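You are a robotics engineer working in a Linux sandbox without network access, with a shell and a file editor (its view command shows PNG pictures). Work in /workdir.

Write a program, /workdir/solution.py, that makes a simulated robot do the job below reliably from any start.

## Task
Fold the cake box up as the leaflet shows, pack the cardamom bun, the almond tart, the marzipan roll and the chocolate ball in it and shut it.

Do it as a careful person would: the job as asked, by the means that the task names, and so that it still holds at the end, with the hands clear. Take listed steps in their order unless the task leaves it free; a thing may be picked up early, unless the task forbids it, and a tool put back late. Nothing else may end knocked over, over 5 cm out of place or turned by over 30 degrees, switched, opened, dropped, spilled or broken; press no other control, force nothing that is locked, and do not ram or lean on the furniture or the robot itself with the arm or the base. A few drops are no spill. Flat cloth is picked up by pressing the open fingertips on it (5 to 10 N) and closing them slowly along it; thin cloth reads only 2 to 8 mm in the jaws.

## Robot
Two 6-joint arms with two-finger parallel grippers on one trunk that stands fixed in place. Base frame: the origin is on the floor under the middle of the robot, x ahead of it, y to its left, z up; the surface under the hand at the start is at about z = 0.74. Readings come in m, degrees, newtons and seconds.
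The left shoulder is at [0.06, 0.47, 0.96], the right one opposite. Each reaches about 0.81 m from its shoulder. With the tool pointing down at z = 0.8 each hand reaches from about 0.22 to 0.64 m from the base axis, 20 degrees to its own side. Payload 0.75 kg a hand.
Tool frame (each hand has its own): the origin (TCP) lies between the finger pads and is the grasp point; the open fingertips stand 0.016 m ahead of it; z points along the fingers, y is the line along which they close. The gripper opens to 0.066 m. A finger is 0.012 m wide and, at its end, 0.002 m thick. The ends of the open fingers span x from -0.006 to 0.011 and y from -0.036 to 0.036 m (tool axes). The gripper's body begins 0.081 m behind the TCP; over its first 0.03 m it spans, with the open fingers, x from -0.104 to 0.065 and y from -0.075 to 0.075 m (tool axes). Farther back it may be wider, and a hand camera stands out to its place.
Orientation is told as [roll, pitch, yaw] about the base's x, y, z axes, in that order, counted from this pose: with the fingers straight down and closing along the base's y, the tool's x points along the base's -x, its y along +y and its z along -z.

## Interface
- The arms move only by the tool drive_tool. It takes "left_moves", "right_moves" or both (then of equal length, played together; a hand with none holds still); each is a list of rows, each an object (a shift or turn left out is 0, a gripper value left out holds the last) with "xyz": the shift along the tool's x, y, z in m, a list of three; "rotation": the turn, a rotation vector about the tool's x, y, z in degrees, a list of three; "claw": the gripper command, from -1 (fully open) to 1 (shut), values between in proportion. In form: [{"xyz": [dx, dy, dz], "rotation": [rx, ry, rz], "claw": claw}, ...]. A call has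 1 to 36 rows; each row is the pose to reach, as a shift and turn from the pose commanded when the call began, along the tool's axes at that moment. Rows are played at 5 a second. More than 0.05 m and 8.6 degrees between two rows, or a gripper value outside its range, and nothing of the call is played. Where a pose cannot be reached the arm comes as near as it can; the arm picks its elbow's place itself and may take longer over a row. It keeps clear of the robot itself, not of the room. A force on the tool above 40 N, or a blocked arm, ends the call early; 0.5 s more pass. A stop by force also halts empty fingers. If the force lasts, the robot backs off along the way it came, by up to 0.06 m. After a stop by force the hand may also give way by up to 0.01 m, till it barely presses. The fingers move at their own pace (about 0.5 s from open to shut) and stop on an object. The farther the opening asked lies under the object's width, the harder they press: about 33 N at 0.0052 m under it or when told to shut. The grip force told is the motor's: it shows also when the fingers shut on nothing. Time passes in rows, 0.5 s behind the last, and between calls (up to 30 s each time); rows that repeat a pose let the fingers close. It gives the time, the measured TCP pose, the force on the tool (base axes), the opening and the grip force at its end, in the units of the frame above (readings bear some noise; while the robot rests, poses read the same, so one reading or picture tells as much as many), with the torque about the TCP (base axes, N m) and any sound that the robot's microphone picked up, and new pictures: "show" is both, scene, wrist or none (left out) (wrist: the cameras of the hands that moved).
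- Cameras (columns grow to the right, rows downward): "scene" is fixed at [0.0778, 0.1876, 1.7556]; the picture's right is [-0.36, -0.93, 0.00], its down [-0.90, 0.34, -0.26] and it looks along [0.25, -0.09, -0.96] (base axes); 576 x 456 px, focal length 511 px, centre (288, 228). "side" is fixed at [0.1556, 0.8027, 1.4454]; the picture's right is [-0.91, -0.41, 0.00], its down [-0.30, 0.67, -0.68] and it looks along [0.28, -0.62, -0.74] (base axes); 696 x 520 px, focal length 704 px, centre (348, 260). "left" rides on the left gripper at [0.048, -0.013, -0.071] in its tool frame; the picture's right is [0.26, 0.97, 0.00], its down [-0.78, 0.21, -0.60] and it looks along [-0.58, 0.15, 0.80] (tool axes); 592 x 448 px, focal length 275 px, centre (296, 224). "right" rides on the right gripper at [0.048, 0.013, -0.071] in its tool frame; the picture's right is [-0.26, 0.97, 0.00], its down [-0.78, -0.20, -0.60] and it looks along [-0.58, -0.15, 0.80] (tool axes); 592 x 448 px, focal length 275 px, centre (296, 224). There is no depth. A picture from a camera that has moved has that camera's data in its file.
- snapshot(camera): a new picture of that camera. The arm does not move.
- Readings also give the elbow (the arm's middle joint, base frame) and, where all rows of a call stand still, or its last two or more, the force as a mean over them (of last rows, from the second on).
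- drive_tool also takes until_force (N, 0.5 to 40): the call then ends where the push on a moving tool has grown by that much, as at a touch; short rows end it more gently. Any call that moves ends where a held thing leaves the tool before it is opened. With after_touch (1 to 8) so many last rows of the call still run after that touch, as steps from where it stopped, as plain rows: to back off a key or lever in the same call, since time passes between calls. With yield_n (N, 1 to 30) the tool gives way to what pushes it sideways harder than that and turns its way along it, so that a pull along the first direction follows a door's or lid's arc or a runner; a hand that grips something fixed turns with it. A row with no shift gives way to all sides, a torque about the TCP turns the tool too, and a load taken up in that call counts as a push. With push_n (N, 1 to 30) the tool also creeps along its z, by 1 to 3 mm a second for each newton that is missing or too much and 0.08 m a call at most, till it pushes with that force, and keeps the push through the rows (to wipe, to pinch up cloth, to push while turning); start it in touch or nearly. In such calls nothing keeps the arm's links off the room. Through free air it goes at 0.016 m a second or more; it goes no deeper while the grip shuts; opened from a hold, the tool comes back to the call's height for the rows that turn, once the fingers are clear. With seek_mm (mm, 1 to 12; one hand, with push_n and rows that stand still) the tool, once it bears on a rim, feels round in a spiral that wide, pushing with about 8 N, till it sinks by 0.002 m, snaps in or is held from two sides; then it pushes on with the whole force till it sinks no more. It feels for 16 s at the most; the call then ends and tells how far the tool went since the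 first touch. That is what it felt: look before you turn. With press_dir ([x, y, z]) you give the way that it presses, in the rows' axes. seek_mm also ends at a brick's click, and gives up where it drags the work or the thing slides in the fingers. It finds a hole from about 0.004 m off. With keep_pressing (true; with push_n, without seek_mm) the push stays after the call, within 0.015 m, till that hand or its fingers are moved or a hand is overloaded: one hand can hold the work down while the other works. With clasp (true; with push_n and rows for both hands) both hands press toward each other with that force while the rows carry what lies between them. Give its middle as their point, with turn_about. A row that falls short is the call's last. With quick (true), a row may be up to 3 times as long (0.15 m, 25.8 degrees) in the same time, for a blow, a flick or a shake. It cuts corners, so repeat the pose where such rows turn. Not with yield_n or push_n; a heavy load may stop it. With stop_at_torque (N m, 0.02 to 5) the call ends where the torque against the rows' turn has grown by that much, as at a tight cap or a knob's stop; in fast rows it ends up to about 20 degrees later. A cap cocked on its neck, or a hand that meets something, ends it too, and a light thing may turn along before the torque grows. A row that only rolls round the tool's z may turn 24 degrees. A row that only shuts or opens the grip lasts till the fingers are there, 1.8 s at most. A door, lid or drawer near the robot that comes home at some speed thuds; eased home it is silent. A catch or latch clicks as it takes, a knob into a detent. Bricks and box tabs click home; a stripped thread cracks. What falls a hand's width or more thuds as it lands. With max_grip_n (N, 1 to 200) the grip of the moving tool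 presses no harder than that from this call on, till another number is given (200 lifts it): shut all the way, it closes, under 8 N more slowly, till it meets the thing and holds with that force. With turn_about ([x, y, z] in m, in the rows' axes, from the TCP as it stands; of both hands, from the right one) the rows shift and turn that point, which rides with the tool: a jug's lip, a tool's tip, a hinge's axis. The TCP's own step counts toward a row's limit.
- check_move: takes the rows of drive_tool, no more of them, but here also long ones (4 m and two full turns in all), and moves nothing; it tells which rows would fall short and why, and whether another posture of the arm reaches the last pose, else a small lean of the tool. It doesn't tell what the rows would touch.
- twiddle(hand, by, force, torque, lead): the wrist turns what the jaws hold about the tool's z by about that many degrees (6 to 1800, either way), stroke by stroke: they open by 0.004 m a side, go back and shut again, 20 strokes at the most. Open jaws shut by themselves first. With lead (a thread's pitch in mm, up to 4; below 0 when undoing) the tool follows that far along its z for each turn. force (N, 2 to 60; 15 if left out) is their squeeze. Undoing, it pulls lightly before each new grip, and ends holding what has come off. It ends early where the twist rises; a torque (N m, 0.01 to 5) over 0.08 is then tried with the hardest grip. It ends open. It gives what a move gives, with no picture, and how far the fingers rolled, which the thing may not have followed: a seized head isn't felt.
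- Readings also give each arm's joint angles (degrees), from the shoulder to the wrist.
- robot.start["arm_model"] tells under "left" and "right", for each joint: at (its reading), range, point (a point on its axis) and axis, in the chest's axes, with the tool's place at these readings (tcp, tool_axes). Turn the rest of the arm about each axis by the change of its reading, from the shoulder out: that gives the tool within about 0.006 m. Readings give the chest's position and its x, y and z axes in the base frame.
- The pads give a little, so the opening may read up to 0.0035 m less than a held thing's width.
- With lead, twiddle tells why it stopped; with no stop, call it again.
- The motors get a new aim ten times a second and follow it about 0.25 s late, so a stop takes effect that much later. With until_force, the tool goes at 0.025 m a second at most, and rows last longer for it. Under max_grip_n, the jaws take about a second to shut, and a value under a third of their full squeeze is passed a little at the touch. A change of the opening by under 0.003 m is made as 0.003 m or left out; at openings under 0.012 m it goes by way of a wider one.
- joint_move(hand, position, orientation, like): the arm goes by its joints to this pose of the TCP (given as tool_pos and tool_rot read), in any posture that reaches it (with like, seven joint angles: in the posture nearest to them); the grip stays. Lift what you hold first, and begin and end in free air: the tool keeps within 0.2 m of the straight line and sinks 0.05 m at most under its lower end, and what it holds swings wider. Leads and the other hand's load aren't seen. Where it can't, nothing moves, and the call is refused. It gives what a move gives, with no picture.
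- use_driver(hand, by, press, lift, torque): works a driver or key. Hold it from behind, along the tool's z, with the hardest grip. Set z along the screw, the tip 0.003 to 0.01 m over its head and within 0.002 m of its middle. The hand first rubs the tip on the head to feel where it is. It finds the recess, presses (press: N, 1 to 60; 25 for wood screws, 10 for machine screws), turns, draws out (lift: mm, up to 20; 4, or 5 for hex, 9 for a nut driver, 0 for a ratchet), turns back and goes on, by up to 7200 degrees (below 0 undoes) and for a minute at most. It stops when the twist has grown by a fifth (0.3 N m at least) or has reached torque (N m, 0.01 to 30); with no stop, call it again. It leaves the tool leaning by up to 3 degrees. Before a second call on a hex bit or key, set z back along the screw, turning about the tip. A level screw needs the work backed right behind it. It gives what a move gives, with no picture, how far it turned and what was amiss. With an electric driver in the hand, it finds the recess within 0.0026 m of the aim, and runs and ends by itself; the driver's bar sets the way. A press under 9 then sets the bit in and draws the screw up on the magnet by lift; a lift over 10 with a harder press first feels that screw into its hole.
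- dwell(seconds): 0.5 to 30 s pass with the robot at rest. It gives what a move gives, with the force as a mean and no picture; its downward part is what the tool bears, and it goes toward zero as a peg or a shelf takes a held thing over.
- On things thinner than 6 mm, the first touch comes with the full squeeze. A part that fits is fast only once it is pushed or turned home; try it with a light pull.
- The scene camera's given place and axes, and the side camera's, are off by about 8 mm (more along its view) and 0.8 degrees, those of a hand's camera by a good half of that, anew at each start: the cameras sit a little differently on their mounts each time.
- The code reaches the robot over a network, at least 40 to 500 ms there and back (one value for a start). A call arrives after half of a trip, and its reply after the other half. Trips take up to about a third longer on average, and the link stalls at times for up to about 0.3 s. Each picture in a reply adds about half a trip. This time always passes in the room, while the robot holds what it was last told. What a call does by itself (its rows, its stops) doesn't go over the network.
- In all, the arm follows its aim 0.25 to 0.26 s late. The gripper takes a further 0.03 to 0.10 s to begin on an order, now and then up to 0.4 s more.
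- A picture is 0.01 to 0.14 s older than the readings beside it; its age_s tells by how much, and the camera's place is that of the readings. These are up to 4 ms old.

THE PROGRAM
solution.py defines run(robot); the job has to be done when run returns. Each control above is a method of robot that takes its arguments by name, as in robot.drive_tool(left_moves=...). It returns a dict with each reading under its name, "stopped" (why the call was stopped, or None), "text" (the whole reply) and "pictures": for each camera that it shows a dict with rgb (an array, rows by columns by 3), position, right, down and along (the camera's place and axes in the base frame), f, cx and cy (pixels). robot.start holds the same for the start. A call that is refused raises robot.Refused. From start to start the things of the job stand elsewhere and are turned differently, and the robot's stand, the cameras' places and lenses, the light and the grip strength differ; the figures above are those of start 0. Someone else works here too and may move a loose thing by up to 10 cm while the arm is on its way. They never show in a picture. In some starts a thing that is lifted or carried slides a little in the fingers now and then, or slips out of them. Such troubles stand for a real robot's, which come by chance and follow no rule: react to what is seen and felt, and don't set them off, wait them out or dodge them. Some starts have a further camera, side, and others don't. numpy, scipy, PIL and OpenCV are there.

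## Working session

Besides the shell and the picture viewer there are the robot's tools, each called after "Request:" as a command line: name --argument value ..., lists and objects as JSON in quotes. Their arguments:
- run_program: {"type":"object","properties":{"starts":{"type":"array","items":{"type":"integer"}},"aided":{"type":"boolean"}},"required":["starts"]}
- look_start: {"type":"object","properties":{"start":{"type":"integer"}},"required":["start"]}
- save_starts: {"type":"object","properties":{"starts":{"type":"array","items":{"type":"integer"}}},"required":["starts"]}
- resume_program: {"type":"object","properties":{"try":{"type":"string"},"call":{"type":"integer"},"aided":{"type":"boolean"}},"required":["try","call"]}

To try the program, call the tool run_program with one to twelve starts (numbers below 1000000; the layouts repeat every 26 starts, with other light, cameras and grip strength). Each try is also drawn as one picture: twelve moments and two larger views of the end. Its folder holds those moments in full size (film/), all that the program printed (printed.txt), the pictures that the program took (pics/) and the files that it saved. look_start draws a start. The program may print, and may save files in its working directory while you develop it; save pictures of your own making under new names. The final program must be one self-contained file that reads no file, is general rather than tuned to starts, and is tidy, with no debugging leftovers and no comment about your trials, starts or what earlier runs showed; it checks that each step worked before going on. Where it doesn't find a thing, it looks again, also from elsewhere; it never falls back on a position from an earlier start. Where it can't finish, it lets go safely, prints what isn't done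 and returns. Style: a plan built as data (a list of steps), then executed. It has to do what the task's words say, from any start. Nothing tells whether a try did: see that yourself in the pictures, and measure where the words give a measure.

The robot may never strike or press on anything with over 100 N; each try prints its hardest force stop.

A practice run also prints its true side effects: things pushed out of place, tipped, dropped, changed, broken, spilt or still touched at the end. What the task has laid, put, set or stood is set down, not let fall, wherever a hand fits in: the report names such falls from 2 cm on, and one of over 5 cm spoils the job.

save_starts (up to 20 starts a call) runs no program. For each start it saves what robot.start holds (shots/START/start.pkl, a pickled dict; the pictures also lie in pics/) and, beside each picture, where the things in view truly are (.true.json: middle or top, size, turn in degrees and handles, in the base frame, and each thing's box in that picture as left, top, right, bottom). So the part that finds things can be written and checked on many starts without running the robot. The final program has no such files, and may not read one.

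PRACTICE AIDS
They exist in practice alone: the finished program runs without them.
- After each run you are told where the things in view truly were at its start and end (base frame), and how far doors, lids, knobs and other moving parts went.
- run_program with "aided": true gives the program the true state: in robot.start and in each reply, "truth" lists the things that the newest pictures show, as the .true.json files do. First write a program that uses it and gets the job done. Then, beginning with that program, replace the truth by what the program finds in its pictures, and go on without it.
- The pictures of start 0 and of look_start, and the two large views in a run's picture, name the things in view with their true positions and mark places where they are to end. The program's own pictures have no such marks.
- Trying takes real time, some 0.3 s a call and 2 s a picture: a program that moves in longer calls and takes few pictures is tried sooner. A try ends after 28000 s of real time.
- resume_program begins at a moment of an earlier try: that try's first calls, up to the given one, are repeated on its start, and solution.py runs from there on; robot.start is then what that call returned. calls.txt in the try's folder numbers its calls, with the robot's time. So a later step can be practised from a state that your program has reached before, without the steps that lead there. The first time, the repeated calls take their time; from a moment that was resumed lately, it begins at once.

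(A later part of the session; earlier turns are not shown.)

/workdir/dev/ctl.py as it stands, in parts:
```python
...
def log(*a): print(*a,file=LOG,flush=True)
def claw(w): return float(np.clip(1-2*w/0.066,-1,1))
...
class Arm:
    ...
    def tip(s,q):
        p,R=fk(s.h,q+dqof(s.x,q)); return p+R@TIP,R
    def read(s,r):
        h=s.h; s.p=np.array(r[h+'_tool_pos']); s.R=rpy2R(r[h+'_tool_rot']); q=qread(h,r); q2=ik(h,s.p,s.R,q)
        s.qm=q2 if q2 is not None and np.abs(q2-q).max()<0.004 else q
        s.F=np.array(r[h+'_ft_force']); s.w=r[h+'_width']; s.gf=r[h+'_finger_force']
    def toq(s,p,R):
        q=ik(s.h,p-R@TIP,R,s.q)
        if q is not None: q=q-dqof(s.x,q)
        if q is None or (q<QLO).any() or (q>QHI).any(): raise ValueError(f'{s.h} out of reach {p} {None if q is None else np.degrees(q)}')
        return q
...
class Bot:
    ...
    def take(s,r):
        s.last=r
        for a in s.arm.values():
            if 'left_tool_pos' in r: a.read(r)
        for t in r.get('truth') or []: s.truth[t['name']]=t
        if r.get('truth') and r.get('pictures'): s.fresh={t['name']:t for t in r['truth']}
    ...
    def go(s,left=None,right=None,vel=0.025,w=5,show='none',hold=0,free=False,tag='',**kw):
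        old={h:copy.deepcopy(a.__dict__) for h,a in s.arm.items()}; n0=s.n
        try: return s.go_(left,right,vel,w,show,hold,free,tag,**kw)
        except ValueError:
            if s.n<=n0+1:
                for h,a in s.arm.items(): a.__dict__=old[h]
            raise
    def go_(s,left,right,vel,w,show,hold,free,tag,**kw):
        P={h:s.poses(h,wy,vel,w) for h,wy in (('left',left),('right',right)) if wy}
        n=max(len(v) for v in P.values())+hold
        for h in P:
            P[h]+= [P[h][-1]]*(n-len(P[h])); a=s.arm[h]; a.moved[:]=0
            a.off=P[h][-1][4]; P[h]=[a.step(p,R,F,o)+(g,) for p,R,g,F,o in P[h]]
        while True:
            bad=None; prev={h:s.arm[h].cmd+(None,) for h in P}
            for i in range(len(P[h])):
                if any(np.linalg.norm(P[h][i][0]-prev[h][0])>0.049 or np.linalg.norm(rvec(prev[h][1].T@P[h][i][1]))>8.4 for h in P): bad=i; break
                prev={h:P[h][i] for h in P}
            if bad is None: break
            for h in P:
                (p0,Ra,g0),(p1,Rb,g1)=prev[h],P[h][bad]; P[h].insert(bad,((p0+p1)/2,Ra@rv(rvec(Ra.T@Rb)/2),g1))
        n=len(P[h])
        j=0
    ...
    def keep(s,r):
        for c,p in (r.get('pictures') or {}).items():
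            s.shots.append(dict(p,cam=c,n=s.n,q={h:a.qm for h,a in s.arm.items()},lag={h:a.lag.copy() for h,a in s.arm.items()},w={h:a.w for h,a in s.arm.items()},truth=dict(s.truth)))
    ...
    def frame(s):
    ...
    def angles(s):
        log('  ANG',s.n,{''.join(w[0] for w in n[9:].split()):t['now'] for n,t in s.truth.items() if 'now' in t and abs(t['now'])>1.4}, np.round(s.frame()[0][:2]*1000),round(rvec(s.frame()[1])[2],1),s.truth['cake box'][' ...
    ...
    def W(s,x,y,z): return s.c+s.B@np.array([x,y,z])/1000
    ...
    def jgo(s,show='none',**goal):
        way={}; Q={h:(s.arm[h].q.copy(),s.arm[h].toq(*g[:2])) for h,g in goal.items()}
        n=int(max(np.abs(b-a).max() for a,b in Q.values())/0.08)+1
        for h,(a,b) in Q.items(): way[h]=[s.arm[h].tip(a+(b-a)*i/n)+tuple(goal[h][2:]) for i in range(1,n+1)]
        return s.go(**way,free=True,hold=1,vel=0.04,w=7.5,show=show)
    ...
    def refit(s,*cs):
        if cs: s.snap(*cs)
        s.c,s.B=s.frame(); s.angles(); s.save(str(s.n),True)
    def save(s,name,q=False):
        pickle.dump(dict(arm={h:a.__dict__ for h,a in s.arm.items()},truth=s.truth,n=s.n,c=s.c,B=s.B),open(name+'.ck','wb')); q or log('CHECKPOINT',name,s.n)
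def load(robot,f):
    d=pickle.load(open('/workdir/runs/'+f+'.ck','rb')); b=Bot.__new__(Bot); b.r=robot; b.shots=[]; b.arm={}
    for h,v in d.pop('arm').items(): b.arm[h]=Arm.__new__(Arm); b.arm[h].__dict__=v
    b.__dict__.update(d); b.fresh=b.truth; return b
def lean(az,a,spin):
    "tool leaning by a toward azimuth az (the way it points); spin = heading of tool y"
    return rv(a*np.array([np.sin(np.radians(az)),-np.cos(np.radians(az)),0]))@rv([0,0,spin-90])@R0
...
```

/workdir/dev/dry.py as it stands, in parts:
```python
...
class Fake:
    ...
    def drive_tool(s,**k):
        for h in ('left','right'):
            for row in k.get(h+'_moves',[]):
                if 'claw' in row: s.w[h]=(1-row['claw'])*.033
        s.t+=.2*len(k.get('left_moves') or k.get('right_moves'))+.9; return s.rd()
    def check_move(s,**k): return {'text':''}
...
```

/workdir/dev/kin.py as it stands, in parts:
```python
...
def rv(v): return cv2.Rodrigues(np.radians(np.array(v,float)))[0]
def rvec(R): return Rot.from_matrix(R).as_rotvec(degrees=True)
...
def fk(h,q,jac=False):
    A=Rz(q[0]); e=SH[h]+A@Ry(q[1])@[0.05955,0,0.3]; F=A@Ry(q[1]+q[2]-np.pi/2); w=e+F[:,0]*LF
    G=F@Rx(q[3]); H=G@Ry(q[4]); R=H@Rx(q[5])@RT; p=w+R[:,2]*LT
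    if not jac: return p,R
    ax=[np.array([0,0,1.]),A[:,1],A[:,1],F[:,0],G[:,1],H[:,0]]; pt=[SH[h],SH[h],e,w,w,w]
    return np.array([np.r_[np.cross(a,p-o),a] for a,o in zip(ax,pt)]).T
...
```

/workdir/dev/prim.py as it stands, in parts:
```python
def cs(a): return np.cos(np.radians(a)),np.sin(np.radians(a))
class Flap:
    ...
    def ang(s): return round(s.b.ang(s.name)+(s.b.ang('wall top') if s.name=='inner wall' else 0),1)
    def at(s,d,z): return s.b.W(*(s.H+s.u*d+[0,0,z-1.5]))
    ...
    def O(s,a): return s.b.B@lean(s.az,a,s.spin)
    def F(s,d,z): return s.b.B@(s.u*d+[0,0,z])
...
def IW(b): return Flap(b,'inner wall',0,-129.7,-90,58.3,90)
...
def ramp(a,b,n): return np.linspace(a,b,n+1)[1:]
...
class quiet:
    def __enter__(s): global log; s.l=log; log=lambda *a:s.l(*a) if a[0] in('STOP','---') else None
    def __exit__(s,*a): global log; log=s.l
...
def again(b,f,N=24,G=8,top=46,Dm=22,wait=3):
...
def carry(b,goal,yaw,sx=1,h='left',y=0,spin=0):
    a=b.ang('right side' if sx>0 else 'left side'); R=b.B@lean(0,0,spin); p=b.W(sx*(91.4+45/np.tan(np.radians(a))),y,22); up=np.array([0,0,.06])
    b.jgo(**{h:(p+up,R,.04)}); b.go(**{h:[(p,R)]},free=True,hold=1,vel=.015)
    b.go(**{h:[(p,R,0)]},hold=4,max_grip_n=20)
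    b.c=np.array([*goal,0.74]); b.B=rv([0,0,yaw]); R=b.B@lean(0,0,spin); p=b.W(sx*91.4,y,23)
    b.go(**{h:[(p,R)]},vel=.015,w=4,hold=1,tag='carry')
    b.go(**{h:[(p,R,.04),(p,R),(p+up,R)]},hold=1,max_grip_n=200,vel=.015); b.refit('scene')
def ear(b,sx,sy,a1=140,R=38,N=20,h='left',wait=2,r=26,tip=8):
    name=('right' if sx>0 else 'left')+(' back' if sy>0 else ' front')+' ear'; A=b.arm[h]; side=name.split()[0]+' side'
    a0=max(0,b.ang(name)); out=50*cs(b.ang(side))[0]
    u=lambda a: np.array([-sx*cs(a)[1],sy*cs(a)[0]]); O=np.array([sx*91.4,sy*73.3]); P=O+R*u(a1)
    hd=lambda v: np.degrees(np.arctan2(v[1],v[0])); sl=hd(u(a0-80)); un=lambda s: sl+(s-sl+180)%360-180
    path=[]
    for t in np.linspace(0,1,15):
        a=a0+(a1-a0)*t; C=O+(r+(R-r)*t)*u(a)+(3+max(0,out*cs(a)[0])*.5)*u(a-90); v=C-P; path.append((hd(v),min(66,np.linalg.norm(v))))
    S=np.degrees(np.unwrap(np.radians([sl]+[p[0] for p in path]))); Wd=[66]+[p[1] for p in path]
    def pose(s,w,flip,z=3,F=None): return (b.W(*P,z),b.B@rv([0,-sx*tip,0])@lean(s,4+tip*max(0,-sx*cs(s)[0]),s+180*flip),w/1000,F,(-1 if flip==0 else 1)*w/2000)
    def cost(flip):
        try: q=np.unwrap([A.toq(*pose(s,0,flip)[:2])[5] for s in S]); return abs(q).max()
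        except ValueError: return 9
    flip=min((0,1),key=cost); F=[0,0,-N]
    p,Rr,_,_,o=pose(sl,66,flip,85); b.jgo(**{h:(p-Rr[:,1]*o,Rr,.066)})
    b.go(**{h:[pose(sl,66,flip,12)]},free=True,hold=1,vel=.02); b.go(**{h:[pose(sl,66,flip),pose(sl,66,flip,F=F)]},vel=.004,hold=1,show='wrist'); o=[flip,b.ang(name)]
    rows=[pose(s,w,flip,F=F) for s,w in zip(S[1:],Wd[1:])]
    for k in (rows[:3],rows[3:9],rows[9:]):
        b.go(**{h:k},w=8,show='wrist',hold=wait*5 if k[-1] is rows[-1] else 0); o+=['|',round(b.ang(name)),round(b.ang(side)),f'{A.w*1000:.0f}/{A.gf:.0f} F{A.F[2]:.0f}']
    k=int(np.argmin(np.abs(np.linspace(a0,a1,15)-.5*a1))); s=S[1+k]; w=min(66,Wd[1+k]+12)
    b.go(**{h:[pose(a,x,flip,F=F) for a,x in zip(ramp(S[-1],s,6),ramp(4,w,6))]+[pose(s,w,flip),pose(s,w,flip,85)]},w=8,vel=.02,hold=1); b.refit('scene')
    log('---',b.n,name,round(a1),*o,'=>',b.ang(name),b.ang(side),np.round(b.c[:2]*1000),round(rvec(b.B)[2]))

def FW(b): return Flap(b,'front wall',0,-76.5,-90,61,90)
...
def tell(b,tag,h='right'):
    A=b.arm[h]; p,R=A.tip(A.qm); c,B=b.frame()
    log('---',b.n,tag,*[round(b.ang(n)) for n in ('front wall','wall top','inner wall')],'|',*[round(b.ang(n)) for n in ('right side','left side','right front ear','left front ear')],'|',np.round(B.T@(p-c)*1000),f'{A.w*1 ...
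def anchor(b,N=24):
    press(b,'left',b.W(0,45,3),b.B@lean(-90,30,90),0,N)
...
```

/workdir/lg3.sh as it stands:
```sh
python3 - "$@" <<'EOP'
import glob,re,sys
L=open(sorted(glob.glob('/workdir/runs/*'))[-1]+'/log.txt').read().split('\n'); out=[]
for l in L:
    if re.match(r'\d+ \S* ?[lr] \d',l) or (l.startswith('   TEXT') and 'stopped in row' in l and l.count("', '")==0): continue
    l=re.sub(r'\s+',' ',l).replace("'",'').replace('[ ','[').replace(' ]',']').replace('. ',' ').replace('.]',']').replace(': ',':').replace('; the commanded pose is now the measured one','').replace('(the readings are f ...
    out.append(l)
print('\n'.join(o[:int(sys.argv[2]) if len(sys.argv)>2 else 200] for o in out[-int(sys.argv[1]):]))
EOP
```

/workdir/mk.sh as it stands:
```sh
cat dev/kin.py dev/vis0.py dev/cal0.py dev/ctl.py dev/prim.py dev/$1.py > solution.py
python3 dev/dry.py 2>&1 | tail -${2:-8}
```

```bash
cd /workdir
python3 - <<'E'
s=open('dev/ctl.py').read()
i=s.index("        while True:\n            bad=None"); j=s.index("        for h in P:\n            a=s.arm[h]; p,R=a.tip(a.qm)")
s=s[:i]+'''        def fill():
          while True:
            bad=None; prev={h:s.arm[h].cmd+(None,) for h in P}
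            for i in range(len(P[h])):
                if any(np.linalg.norm(P[k][i][0]-prev[k][0])>0.049 or np.linalg.norm(rvec(prev[k][1].T@P[k][i][1]))>8.4 for k in P): bad=i; break
                prev={k:P[k][i] for k in P}
            if bad is None: break
            for k in P:
                (p0,Ra,g0),(p1,Rb,g1)=prev[k],P[k][bad]; P[k].insert(bad,((p0+p1)/2,Ra@rv(rvec(Ra.T@Rb)/2),g1))
        h=list(P)[0]; again=0
        while P[h]:
            fill(); n=len(P[h]); a={}; j=1
            while j<min(n,36) and all(np.linalg.norm(rvec(s.arm[k].cmd[1].T@P[k][j][1]))<150 for k in P): j+=1
            for k in P:
                p0,Rc=s.arm[k].cmd; rr=[]
                for p,R,g in P[k][:j]:
                    row={'xyz':(Rc.T@(p-p0)).tolist(),'rotation':rvec(Rc.T@R).tolist()}
                    if g is not None: row['claw']=claw(g)
                    rr.append(row)
                a[k+'_moves']=rr
            t=s.r.check_move(**a)['text']; s.n+=1
            if 'short' in t: raise ValueError(tag+' '+t[:300])
            if show!='none' and j>=n: a['show']=show
            r=s.r.drive_tool(**a,**kw); s.take(r); s.n+=1; s.keep(r)
            for k in P: s.arm[k].cmd=P[k][j-1][:2]
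            extra=[l for l in r['text'].split('\\n') if not l.startswith(('left','right','time_s','chest','stops so far','stopped in row')) or 'short' in l]
            if extra: log('TEXT',extra)
            if r['stopped']:
                log('STOP',r['stopped'][:60])
                for k in P: s.arm[k].cmd=fk(k,s.arm[k].qm)
                if 'held' in r['stopped'] and again<3: again+=1; j=min(j,int(r['stopped'].split()[3]))-1
                else:
                    for k in P: a=s.arm[k]; a.q=a.qm.copy(); a.lag[:]=0; a.bias[:]=0; a.des=a.tip(a.q); a.push=np.zeros(3)
                    break
            for k in P: P[k]=P[k][j:]
'''+s[j:]
open('dev/ctl.py','w').write(s)
s=open('dev/prim.py').read()
s=s.replace("in('STOP','---')","in('STOP','---','TEXT')")
i=s.index('def ear('); j=s.index('def FW(')
s=s[:i]+'''def ear(b,sx,sy,a1=158,R=44,N=22,h='left',wait=2,r=28,lift=7):
    name=('right' if sx>0 else 'left')+(' back' if sy>0 else ' front')+' ear'; A=b.arm[h]; side=name.split()[0]+' side'
    a0=max(0,b.ang(name)); out=50*cs(b.ang(side))[0]
    u=lambda a: np.array([-sx*cs(a)[1],sy*cs(a)[0]]); O=np.array([sx*91.4,sy*73.3]); P=O+R*u(a1)
    hd=lambda v: np.degrees(np.arctan2(v[1],v[0])); sl=hd(u(a0-80))
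    path=[]; aa=np.linspace(a0,a1-7,15)
    for a in aa:
        C=O+np.interp(a,[a0,a1],[r,R])*u(a)+(3+max(0,out*cs(a)[0])*.5)*u(a-90); v=C-P; path.append((hd(v),min(66,np.linalg.norm(v))))
    S=np.degrees(np.unwrap(np.radians([sl]+[p[0] for p in path]))); Wd=[66]+[p[1] for p in path]
    def pose(s,w,flip,z=3,F=None,a=0):
        d=np.array(cs(s)); k=np.array([sx*np.interp(a,[35,90],[-7,6]),0]); v=k-d*(k@d)+lift*d
        return (b.W(*P,z),b.B@lean(hd(v),np.linalg.norm(v),s+180*flip),w/1000,F,(-1 if flip==0 else 1)*w/2000)
    def cost(flip):
        try: q=np.unwrap([A.toq(*pose(s,0,flip)[:2])[5] for s in S]); return abs(q).max()
        except ValueError: return 9
    flip=min((0,1),key=cost); F=[0,0,-N]
    p,Rr,_,_,o=pose(sl,66,flip,85,a=a0); b.jgo(**{h:(p-Rr[:,1]*o,Rr,.066)})
    b.go(**{h:[pose(sl,66,flip,12,a=a0)]},free=True,hold=1,vel=.02); b.go(**{h:[pose(sl,66,flip,a=a0),pose(sl,66,flip,F=F,a=a0)]},vel=.004,hold=1,show='wrist'); o=[flip,b.ang(name)]
    rows=[pose(s,w,flip,F=F,a=a) for s,w,a in zip(S[1:],Wd[1:],aa)]
    for k in (rows[:3],rows[3:9],rows[9:]):
        b.go(**{h:k},w=8,show='wrist',hold=wait*5 if k[-1] is rows[-1] else 0); o+=['|',round(b.ang(name)),round(b.ang(side)),f'{A.w*1000:.0f}/{A.gf:.0f} F{A.F[2]:.0f} y{rvec(b.frame()[1])[2]:.0f}']
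    k=int(np.argmin(np.abs(aa-.52*a1))); s=S[1+k]; w=min(66,Wd[1+k]+12)
    b.go(**{h:[pose(a,x,flip,F=F,a=99) for a,x in zip(ramp(S[-1],s,6),ramp(Wd[-1],w,6))]+[pose(s,w,flip,a=99),pose(s,w,flip,85,a=99)]},w=8,vel=.02,hold=1); b.refit('scene')
    log('---',b.n,name,*o,'=>',b.ang(name),b.ang(side),np.round(b.c[:2]*1000),round(rvec(b.B)[2]))

'''+s[j:]
s+='''
def roll3(b,x0=0,ell=38):
    f=Flap(b,'front wall',x0,-76.5,-90,61,90,'right'); A=b.arm['right']; V=lambda a: np.array(cs(a))
    def row(u,z,lam,w,Fu=0,Fz=0,g=None): return (f.at(u,z),f.O(-lam),(w if g is None else g)/1000,f.F(Fu,Fz),-f.sg*w/2000)
    def cfg(h0,rel,lam,w=None,F=4,back=0):
        h1=max(10*(rel>55),rel-92); psi=h0+rel; H1=53.2*V(h0)+[0,1.5]; H2=H1+6.7*V(h0+h1)
        p=H2+ell*V(psi)+(1.5+back+(52-ell)*max(0,cs(113-lam-psi)[1])*(psi<113))*V(psi-90)+([2,0] if psi<200 else [0,0])
        if w is None: w=max(H1[0],0)+2.5-p[0]
        return row(*p,lam,w,*(F*V(min(psi+90,h0+180))))
    r0=b.ang('inner wall')+b.ang('wall top'); p,R,g,_,o=cfg(0,r0,30,0,0,12)
    b.jgo(right=(p+b.B@[0,-.03,.07],R,0)); b.go(right=[(p+b.B@[0,-.012,.02],R,0),(p,R,0)],free=True,hold=1,vel=.015)
    steps=[('push',[cfg(0,r0,30,0,0),cfg(0,62,30,0,2),cfg(15,70,30,0,3)],{}),('h45',[cfg(30,73,30,0,3),cfg(45,75,25,0,3)],{}),
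        ('h72',[cfg(55,78,20,15),cfg(62,82,14,30),cfg(68,87,8,42),cfg(72,92,4,48)],{}),
        ('r110',[cfg(75,100,0,48),cfg(77,110,0)],{}),('r130',[cfg(79,120,0,F=5),cfg(80,130,0,F=6)],{}),
        ('r150',[cfg(81,140,0,F=7),cfg(82,150,0,F=8)],dict(max_grip_n=15)),('r165',[cfg(84,158,0,F=8),cfg(86,165,0,F=8)],{}),
        ('squeeze',[cfg(88,172,0),cfg(90,180,0)[:2]+(0,None,cfg(90,180,0)[4])],dict(max_grip_n=200))]
    for tag,rows,kw in steps:
        r=b.go(right=rows,vel=.008,hold=3,show='wrist',**kw); tell(b,tag); b.save(str(b.n),True)
        if r['stopped'] and 'held' not in r['stopped']: return
    b.go(right=[row(-12,20,0,16),row(-16,20,0,24)],hold=3,show='wrist',max_grip_n=200); tell(b,'open')
    b.save('opened')
'''
open('dev/prim.py','w').write(s)
E
cat > dev/e34.py <<'E'
def run(robot):
    b=load(robot,'049_start19/637')
    def home():
        if np.linalg.norm(b.c[:2]-(.41,.2))>.015: carry(b,(.41,.2),0)
    with quiet(): again(b,IW(b),wait=2)
    b.angles()
    for sx,sy in ((1,-1),(1,1),(-1,1),(-1,-1)):
      with quiet(): home(); ear(b,sx,sy)
    b.angles()
    with quiet(): carry(b,(.335,.105),-8)
    b.angles()
    anchor(b); b.refit('scene')
    roll3(b)
E
./mk.sh e34
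```

```text
dry ok 157 s
```

Request:
resume_program --try "049_start19" --call 637 --aided true

```text
start 19: the program ran to its end; ended at 1055 s after 130 calls; force stops 0; side effects: cake box is still touched; picture: runs/050_start19/film.png
truly, at the start (base frame, m): cake box middle [0.314, 0.13, 0.741], turned -5.0 degrees; cardamom bun middle [0.374, -0.297, 0.757], turned 47.0 degrees; cake box inside top [0.314, 0.132, 0.743], turned -5.0 degrees; almond tart middle [0.364, -0.173, 0.757], turned 131.0 degrees; marzipan roll middle [0.304, -0.236, 0.756], turned 142.0 degrees; chocolate ball middle [0.433, -0.238, 0.759], turned 47.0 degrees; cake box front wall middle [0.305, 0.027, 0.741], turned to -0.0 degrees (shut 90.0, open 0.0); cake box wall top middle [0.303, -0.002, 0.741], turned to -0.0 degrees (shut 90.0, open 0.0); cake box right front ear middle [0.423, 0.018, 0.741], turned to -0.0 degrees (shut 90.0, open 0.0); cake box right side middle [0.432, 0.12, 0.741], turned to -0.0 degrees (shut 90.0, open 0.0); cake box inner wall middle [0.3, -0.032, 0.741], turned to -0.0 degrees (shut 90.0, open 0.0); cake box left front ear middle [0.188, 0.038, 0.741], turned to -0.0 degrees (shut 90.0, open 0.0); cake box back wall middle [0.323, 0.233, 0.741], turned to -0.0 degrees (shut 90.0, open 0.0); cake box left side middle [0.196, 0.14, 0.741], turned to -0.0 degrees (shut 90.0, open 0.0); cake box right back ear middle [0.44, 0.223, 0.741], turned to 0.0 degrees (shut 90.0, open 0.0); cake tray middle [0.367, -0.235, 0.745], turned 47.0 degrees
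truly, at the end (base frame, m): cake box middle [0.337, 0.111, 0.741], turned -9.0 degrees; cardamom bun middle [0.374, -0.297, 0.757], turned 47.0 degrees; cake box inside top [0.337, 0.113, 0.743], turned -9.0 degrees; almond tart middle [0.364, -0.173, 0.757], turned 131.0 degrees; marzipan roll middle [0.304, -0.236, 0.756], turned 142.0 degrees; chocolate ball middle [0.433, -0.238, 0.759], turned 47.0 degrees; cake box front wall middle [0.322, 0.009, 0.742], turned to 0.1 degrees (shut 90.0, open 0.0); cake box back wall middle [0.352, 0.213, 0.742], turned to 0.0 degrees (shut 90.0, open 0.0); cake box wall top middle [0.317, -0.02, 0.742], turned to -0.3 degrees (shut 90.0, open 0.0); cake box right front ear middle [0.39, 0.024, 0.77], turned to 80.1 degrees (shut 90.0, open 0.0); cake box right back ear middle [0.413, 0.18, 0.77], turned to 78.5 degrees (shut 90.0, open 0.0); cake box left front ear middle [0.257, 0.044, 0.774], turned to 80.1 degrees (shut 90.0, open 0.0); cake box inner wall middle [0.314, -0.043, 0.759], turned to 42.3 degrees (shut 90.0, open 0.0); cake box left back ear middle [0.28, 0.199, 0.774], turned to 79.1 degrees (shut 90.0, open 0.0); cake box right side middle [0.43, 0.097, 0.768], turned to 85.0 degrees (shut 90.0, open 0.0); cake box left side middle [0.241, 0.126, 0.768], turned to 77.5 degrees (shut 90.0, open 0.0)
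truly, parts that move: cake box front wall turns from 90 (shut) to 0 (open) degrees: -0 at the start, -0.3 to 12.6 on the way, 0.1 at the end; cake box wall top turns from 90 (shut) to 0 (open) degrees: -0 at the start, -1.9 to 7.3 on the way, -0.3 at the end; cake box right front ear turns from 90 (shut) to 0 (open) degrees: -0 at the start, -16.1 to 144.5 on the way, 80.1 at the end; cake box right side turns from 90 (shut) to 0 (open) degrees: -0 at the start, -0 to 142 on the way, 85 at the end; cake box inner wall turns from 90 (shut) to 0 (open) degrees: -0 at the start, -0 to 78.8 on the way, 42.3 at the end; cake box left front ear turns from 90 (shut) to 0 (open) degrees: -0 at the start, -21.4 to 143.6 on the way, 80.1 at the end; cake box back wall turns from 90 (shut) to 0 (open) degrees: -0 at the start, -0.1 to 0.1 on the way, 0 at the end; cake box left side turns from 90 (shut) to 0 (open) degrees: -0 at the start, -0 to 144 on the way, 77.5 at the end
```

```bash
cd /workdir; ./lg3.sh 42 170
```

```text
--- 7 60.4/6 z2.6 t1.1 F24 22.5 | 60 55.4/7 z3.1 t21.1 F17 50.4 | 57 48.8/5 z4.1 t41.6 F21 78.8 | 48.1/7 z4.1 t42.1 F24 79.9 => 43.6 [413 207]
 ANG 656 {rfe:-2.1, rs:84.3, iw:42.3, lfe:-6.7, ls:85.2, rbe:-2.1, lf:90.7, llw:89.5, rlw:75.2, lbe:-6.7} [413 207] -3.9 
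--- 671 right front ear 1 -2.1 | 52 79 66/0 F21 y-8 | 96 79 50/0 F17 y-9 | 144 74 6/0 F20 y-9 => 81.0 73.1 [424 213] -8
--- 697 right back ear 0 -2.1 | 51 80 66/0 F20 y-0 | 94 77 49/0 F21 y0 | 141 74 6/0 F24 y2 => 79.2 72.9 [417 198] 0
--- 712 left back ear 0 -6.7 | 46 89 66/0 F13 y-1 | 95 88 49/0 F21 y-4 | 142 81 6/0 F21 y-4 => 79.6 79.6 [405 197] -3
--- 727 left front ear 1 -6.7 | 51 88 66/1 F19 y-2 | 96 87 50/0 F17 y-0 | 144 78 7/0 F13 y0 => 80.4 77.5 [397 201] -1
 ANG 727 {rfe:80.2, rs:72.9, iw:41.3, lfe:80.4, ls:77.5, rbe:78.6, lf:90.7, llw:89.4, rlw:75.1, lbe:79.2} [397 201] -1.4 
 ANG 738 {rfe:80.2, rs:85.0, iw:41.2, lfe:80.1, ls:77.5, rbe:78.5, lf:90.7, llw:89.4, rlw:75.1, lbe:79.1} [337 106] -8.2 
 ANG 745 {rfe:80.1, rs:85.0, iw:41.2, lfe:80.1, ls:77.5, rbe:78.5, lf:90.7, llw:89.4, rlw:75.1, lbe:79.1} [337 109] -8.6 
--- 751 push 12 7 66 | 85 78 80 80 | [-3 -140 56] 0.0/22 [1 -1 -7] box [337 110] -9 
--- 753 h45 0 0 42 | 85 78 80 80 | [-6 -102 76] 0.0/22 [-5 -13 3] box [337 110] -8 
--- 755 h72 0 0 42 | 85 78 80 80 | [-3 -89 61] 48.0/0 [-4 -14 0] box [337 111] -8 
--- 757 r110 0 0 42 | 85 78 80 80 | [-2 -78 49] 39.0/0 [-8 -25 2] box [337 111] -8 
--- 759 r130 0 0 42 | 85 78 80 80 | [-1 -75 32] 39.0/0 [-5 -14 2] box [337 111] -8 
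--- 761 r150 0 0 42 | 85 78 80 80 | [-2 -78 17] 32.3/0 [1 2 5] box [337 111] -8 
--- 763 r165 0 0 42 | 85 78 80 80 | [-0 -81 8] 22.3/0 [1 7 3] box [337 111] -8 
--- 765 squeeze 0 0 42 | 85 78 80 80 | [1 -82 7] 0.0/22 [1 4 -1] box [337 111] -8 
--- 767 open 0 0 42 | 85 78 80 80 | [2 -81 11] 23.6/0 [-5 -14 -2] box [337 111] -9 
CHECKPOINT opened 767
```

```bash
cd /workdir
python3 - <<'E'
s=open('dev/prim.py').read()
s=s.replace("def cfg(h0,rel,lam,w=None,F=4,back=0):\n","def cfg(h0,rel,lam,w=None,F=4,back=0):\n        ell=np.interp(h0,[45,72],[25,38])\n")
s=s.replace("cfg(0,62,30,0,2),cfg(15,70,30,0,3)],{}),('h45',[cfg(30,73,30,0,3),cfg(45,75,25,0,3)],{}),","cfg(3,56,30,0,2),cfg(15,62,30,0,4)],{}),('h30',[cfg(30,66,30,0,5)],{}),('h45',[cfg(45,72,25,0,5)],{}),")
s=s.replace("        if r['stopped'] and 'held' not in r['stopped']: return\n    b.go(right=[row(-12,20","        if r['stopped'] and 'held' not in r['stopped'] or b.ang('front wall')<3: return\n    b.go(right=[row(-12,20")
open('dev/prim.py','w').write(s)
E
cat > dev/e35.py <<'E'
def run(robot):
    b=load(robot,'050_start19/745')
    roll3(b)
E
./mk.sh e35
```

```text
dry ok 9 s
```

Request:
resume_program --try "050_start19" --call 745 --aided true

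```text
start 19: the program ran to its end; ended at 1057 s after 24 calls; force stops 0; side effects: cake box is still touched; picture: runs/051_start19/film.png
truly, at the start (base frame, m): cake box middle [0.314, 0.13, 0.741], turned -5.0 degrees; cardamom bun middle [0.374, -0.297, 0.757], turned 47.0 degrees; cake box inside top [0.314, 0.132, 0.743], turned -5.0 degrees; almond tart middle [0.364, -0.173, 0.757], turned 131.0 degrees; marzipan roll middle [0.304, -0.236, 0.756], turned 142.0 degrees; chocolate ball middle [0.433, -0.238, 0.759], turned 47.0 degrees; cake box front wall middle [0.305, 0.027, 0.741], turned to -0.0 degrees (shut 90.0, open 0.0); cake box wall top middle [0.303, -0.002, 0.741], turned to -0.0 degrees (shut 90.0, open 0.0); cake box right front ear middle [0.423, 0.018, 0.741], turned to -0.0 degrees (shut 90.0, open 0.0); cake box right side middle [0.432, 0.12, 0.741], turned to -0.0 degrees (shut 90.0, open 0.0); cake box inner wall middle [0.3, -0.032, 0.741], turned to -0.0 degrees (shut 90.0, open 0.0); cake box left front ear middle [0.188, 0.038, 0.741], turned to -0.0 degrees (shut 90.0, open 0.0); cake box back wall middle [0.323, 0.233, 0.741], turned to -0.0 degrees (shut 90.0, open 0.0); cake box left side middle [0.196, 0.14, 0.741], turned to -0.0 degrees (shut 90.0, open 0.0); cake box right back ear middle [0.44, 0.223, 0.741], turned to 0.0 degrees (shut 90.0, open 0.0); cake tray middle [0.367, -0.235, 0.745], turned 47.0 degrees
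truly, at the end (base frame, m): cake box middle [0.337, 0.112, 0.741], turned -8.0 degrees; cardamom bun middle [0.374, -0.297, 0.757], turned 47.0 degrees; cake box inside top [0.338, 0.113, 0.743], turned -8.0 degrees; almond tart middle [0.364, -0.173, 0.757], turned 131.0 degrees; marzipan roll middle [0.304, -0.236, 0.756], turned 142.0 degrees; chocolate ball middle [0.433, -0.238, 0.759], turned 47.0 degrees; cake box front wall middle [0.322, 0.01, 0.746], turned to 9.0 degrees (shut 90.0, open 0.0); cake box inner wall middle [0.318, -0.015, 0.777], turned to 88.9 degrees (shut 90.0, open 0.0); cake box back wall middle [0.353, 0.214, 0.742], turned to 0.0 degrees (shut 90.0, open 0.0); cake box wall top middle [0.318, -0.019, 0.751], turned to 8.5 degrees (shut 90.0, open 0.0); cake box right front ear middle [0.392, 0.025, 0.773], turned to 80.9 degrees (shut 90.0, open 0.0); cake box right back ear middle [0.416, 0.18, 0.772], turned to 78.5 degrees (shut 90.0, open 0.0); cake box left front ear middle [0.257, 0.045, 0.774], turned to 80.3 degrees (shut 90.0, open 0.0); cake box left back ear middle [0.28, 0.2, 0.774], turned to 79.1 degrees (shut 90.0, open 0.0); cake box right side middle [0.432, 0.097, 0.768], turned to 80.3 degrees (shut 90.0, open 0.0); cake box left side middle [0.241, 0.126, 0.767], turned to 76.9 degrees (shut 90.0, open 0.0)
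truly, parts that move: cake box front wall turns from 90 (shut) to 0 (open) degrees: -0 at the start, -0.1 to 24.8 on the way, 9 at the end; cake box wall top turns from 90 (shut) to 0 (open) degrees: -0 at the start, -0.2 to 23.1 on the way, 8.5 at the end; cake box right front ear turns from 90 (shut) to 0 (open) degrees: -0 at the start, -2.1 to 144.5 on the way, 80.9 at the end; cake box right side turns from 90 (shut) to 0 (open) degrees: -0 at the start, -0 to 89.8 on the way, 80.3 at the end; cake box inner wall turns from 90 (shut) to 0 (open) degrees: -0 at the start, -0 to 154.9 on the way, 88.9 at the end; cake box left front ear turns from 90 (shut) to 0 (open) degrees: -0 at the start, -6.7 to 143.6 on the way, 80.3 at the end; cake box back wall turns from 90 (shut) to 0 (open) degrees: -0 at the start, -0.1 to 0.1 on the way, 0 at the end; cake box left side turns from 90 (shut) to 0 (open) degrees: -0 at the start, -0 to 89.4 on the way, 76.9 at the end
```

```bash
cd /workdir; ./lg3.sh 42 170
```

```text
--- 751 push 13 7 63 | 85 78 80 80 | [-5 -141 41] 0.0/22 [-1 -4 -1] box [337 110] -9 
--- 753 h30 22 9 75 | 85 78 80 80 | [-9 -124 56] 0.0/22 [-2 -8 -1] box [337 110] -9 
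--- 755 h45 25 11 90 | 85 78 80 80 | [-9 -108 63] 0.0/22 [-5 -16 1] box [337 111] -9 
--- 757 h72 22 8 92 | 85 78 80 80 | [-9 -89 58] 47.9/1 [-8 -24 2] box [337 111] -8 
--- 759 r110 25 10 118 | 85 78 82 83 | [-8 -78 46] 39.4/1 [-9 -28 3] box [337 111] -8 
--- 761 r130 17 10 141 | 85 78 85 85 | [-7 -75 29] 39.3/1 [-8 -21 5] box [337 111] -8 
--- 763 r150 5 10 155 | 85 78 82 82 | [-6 -77 16] 31.9/0 [-3 -8 7] box [337 111] -8 
--- 765 r165 3 23 154 | 85 78 81 80 | [-6 -78 8] 22.3/0 [2 9 7] box [337 111] -8 
--- 767 squeeze 9 8 89 | 80 77 81 80 | [-2 -80 5] 0.0/22 [5 16 -1] box [337 112] -9 
--- 769 open 9 8 89 | 80 77 81 80 | [-3 -80 8] 23.6/0 [-6 -15 -2] box [337 112] -9 
CHECKPOINT opened 769
```

```bash
cd /workdir
python3 - <<'E'
s=open('dev/prim.py').read()
i=s.index('def roll3(')
s=s[:i]+'''def roll3(b,x0=0,ell=36):
    f=Flap(b,'front wall',x0,-76.5,-90,61,90,'right'); A=b.arm['right']; V=lambda a: np.array(cs(a))
    def row(u,z,lam,w,Fu=0,Fz=0,g=None): return (f.at(u,z),f.O(-lam),(w if g is None else g)/1000,f.F(Fu,Fz),-f.sg*w/2000)
    def cfg(h0,rel,lam,w=None,F=4):
        h1=max(min(10,(rel-22)/2),rel-117); psi=h0+rel; H1=53.2*V(h0)+[0,1.5]; H2=H1+6.7*V(h0+h1)
        p=H2+ell*V(psi)+(1.5+(52-ell)*max(0,np.tan(np.radians(min(40,113-lam-psi)))))*V(psi-90)+([2,0] if psi<200 else [0,0])
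        if w is None: j=V(-lam); n=V(h0-90); w=max((H1+2*n-p)@j,(2-(p-[0,1.5])@n)/(j@n))
        return row(*p,lam,w,*(F*V(min(psi+90,h0+185))))
    e=60+51.6*cs(b.ang('inner wall')+b.ang('wall top'))[0]
    b.jgo(right=row(e+40,90,30,0)[:3]); b.go(right=[row(e+16,30,30,0),row(e+6,6,30,0)],free=True,hold=1,vel=.015)
    steps=[('h25',[row(e-9,6,30,0),cfg(5,38,30,0,2),cfg(25,48,30,0,3)],{}),('h62',[cfg(45,52,30,0,3),cfg(62,56,30,25,3)],{}),
        ('r92',[cfg(72,64,30,50,3),cfg(76,78,28,48,3),cfg(78,92,25,None,3)],{}),
        ('r120',[cfg(79,105,20,None,3),cfg(80,120,15)],dict(max_grip_n=12)),('r150',[cfg(81,135,10,F=6),cfg(82,150,5,F=8)],{}),
        ('r165',[cfg(84,158,2,F=8),cfg(86,165,0,F=8)],{}),
        ('squeeze',[cfg(88,172,0),row(-8,24,0,9,0,-3,g=0)],dict(max_grip_n=14)),
        ('drag',[row(-8,22,0,9,0,-22,g=0),row(-8,6,0,9,0,-24,g=0)],{})]
    for tag,rows,kw in steps:
        r=b.go(right=rows,vel=.008 if tag!='drag' else .003,hold=4,show='wrist',**kw); tell(b,tag); b.save(str(b.n),True)
        if r['stopped'] and 'held' not in r['stopped'] or b.ang('front wall')<3: return
    b.go(right=[row(-8,10,0,9,g=0),row(-12,10,0,16),row(-16,10,0,24)],hold=3,show='wrist',max_grip_n=200); tell(b,'open')
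    b.save('opened')
'''
open('dev/prim.py','w').write(s)
E
cat > dev/e35.py <<'E'
def run(robot):
    b=load(robot,'049_start19/834')
    roll3(b)
E
./mk.sh e35
```

```text
dry ok 10 s
```

Request:
resume_program --try "049_start19" --call 834 --aided true

```text
start 19: the program crashed; ended at 1159 s after 10 calls; force stops 2, the hardest at 40 N; side effects: cake box is still touched; cake box roll is still touched; cake box inner is still touched; picture: runs/052_start19/film.png
truly, at the start (base frame, m): cake box middle [0.314, 0.13, 0.741], turned -5.0 degrees; cardamom bun middle [0.374, -0.297, 0.757], turned 47.0 degrees; cake box inside top [0.314, 0.132, 0.743], turned -5.0 degrees; almond tart middle [0.364, -0.173, 0.757], turned 131.0 degrees; marzipan roll middle [0.304, -0.236, 0.756], turned 142.0 degrees; chocolate ball middle [0.433, -0.238, 0.759], turned 47.0 degrees; cake box front wall middle [0.305, 0.027, 0.741], turned to -0.0 degrees (shut 90.0, open 0.0); cake box wall top middle [0.303, -0.002, 0.741], turned to -0.0 degrees (shut 90.0, open 0.0); cake box right front ear middle [0.423, 0.018, 0.741], turned to -0.0 degrees (shut 90.0, open 0.0); cake box right side middle [0.432, 0.12, 0.741], turned to -0.0 degrees (shut 90.0, open 0.0); cake box inner wall middle [0.3, -0.032, 0.741], turned to -0.0 degrees (shut 90.0, open 0.0); cake box left front ear middle [0.188, 0.038, 0.741], turned to -0.0 degrees (shut 90.0, open 0.0); cake box back wall middle [0.323, 0.233, 0.741], turned to -0.0 degrees (shut 90.0, open 0.0); cake box left side middle [0.196, 0.14, 0.741], turned to -0.0 degrees (shut 90.0, open 0.0); cake box right back ear middle [0.44, 0.223, 0.741], turned to 0.0 degrees (shut 90.0, open 0.0);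 cake tray middle [0.367, -0.235, 0.745], turned 47.0 degrees
truly, at the end (base frame, m): cake box middle [0.336, 0.109, 0.741], turned -8.0 degrees; cardamom bun middle [0.374, -0.297, 0.757], turned 47.0 degrees; cake box inside top [0.336, 0.111, 0.743], turned -8.0 degrees; almond tart middle [0.364, -0.173, 0.757], turned 131.0 degrees; marzipan roll middle [0.304, -0.236, 0.756], turned 142.0 degrees; chocolate ball middle [0.433, -0.238, 0.759], turned 47.0 degrees; cake box inner wall middle [0.327, 0.044, 0.81], turned to 70.8 degrees (shut 90.0, open 0.0); cake box wall top middle [0.323, 0.02, 0.796], turned to 10.5 degrees (shut 90.0, open 0.0); cake box back wall middle [0.351, 0.211, 0.742], turned to 0.0 degrees (shut 90.0, open 0.0); cake box front wall middle [0.324, 0.027, 0.767], turned to 76.0 degrees (shut 90.0, open 0.0); cake box right back ear middle [0.42, 0.178, 0.776], turned to 76.2 degrees (shut 90.0, open 0.0); cake box left back ear middle [0.28, 0.197, 0.773], turned to 77.7 degrees (shut 90.0, open 0.0); cake box left front ear middle [0.259, 0.044, 0.773], turned to 86.3 degrees (shut 90.0, open 0.0); cake box right front ear middle [0.397, 0.023, 0.776], turned to 84.2 degrees (shut 90.0, open 0.0); cake box right side middle [0.435, 0.095, 0.767], turned to 71.1 degrees (shut 90.0, open 0.0); cake box left side middle [0.241, 0.122, 0.768], turned to 80.0 degrees (shut 90.0, open 0.0)
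truly, parts that move: cake box front wall turns from 90 (shut) to 0 (open) degrees: -0 at the start, -0 to 76 on the way, 76 at the end; cake box wall top turns from 90 (shut) to 0 (open) degrees: -0 at the start, -0.2 to 12.3 on the way, 10.5 at the end; cake box right front ear turns from 90 (shut) to 0 (open) degrees: -0 at the start, -2.1 to 116.2 on the way, 84.2 at the end; cake box right side turns from 90 (shut) to 0 (open) degrees: -0 at the start, -0 to 94.9 on the way, 71.1 at the end; cake box inner wall turns from 90 (shut) to 0 (open) degrees: -0 at the start, -0 to 70.8 on the way, 70.8 at the end; cake box left front ear turns from 90 (shut) to 0 (open) degrees: -0 at the start, -6.7 to 142.6 on the way, 86.3 at the end; cake box back wall turns from 90 (shut) to 0 (open) degrees: -0 at the start, -1 to 0.1 on the way, 0 at the end; cake box left side turns from 90 (shut) to 0 (open) degrees: -0 at the start, -0 to 101.4 on the way, 80 at the end
Traceback (most recent call last):
  File "solution.py", line 527, in run
    roll3(b)
    ~~~~~^^^
  File "solution.py", line 521, in roll3
    r=b.go(right=rows,vel=.008 if tag!='drag' else .003,hold=4,show='wrist',**kw); tell(b,tag); b.save(str(b.n),True)
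  File "solution.py", line 201, in go
    try: return s.go_(left,right,vel,w,show,hold,free,tag,**kw)
                ~~~~~^^^^^^^^^^^^^^^^^^^^^^^^^^^^^^^^^^^^^^^^^^
  File "solution.py", line 211, in go_
    a.off=P[h][-1][4]; P[h]=[a.step(p,R,F,o)+(g,) for p,R,g,F,o in P[h]]
                             ~~~~~~^^^^^^^^^
  File "solution.py", line 175, in step
    q=s.toq(p,R); d=q-s.q; s.moved+=np.abs(d); s.lag=np.clip(s.lag+4*d,-BAND,BAND); s.q=q; s.des=(p,R)
  File "solution.py", line 172, in toq
    if q is None or (q<QLO).any() or (q>QHI).any(): raise ValueError(f'{s.h} out of reach {p} {None if q is None else np.degrees(q)}')
                                                    ^^^^^^^^^^^^^^^^^^^^^^^^^^^^^^^^^^^^^^^^^^^^^^^^^^^^^^^^^^^^^^^^^^^^^^^^^^^^^^^^^^
ValueError: right out of reach [ 0.3189 -0.0119  1.1696] None
```

```bash
cd /workdir; ./lg3.sh 42 170
```

```text
--- 840 h25 21 10 44 | 82 86 64 78 | [-1 -145 63] 0.0/22 [1 -3 -9] box [336 108] -8 
--- 842 h62 58 12 49 | 71 81 77 82 | [-5 -101 80] 24.9/0 [-6 -15 5] box [336 109] -8 
--- 844 r92 76 10 71 | 71 80 84 86 | [-4 -73 67] 38.2/0 [-8 -17 13] box [336 109] -8 
```

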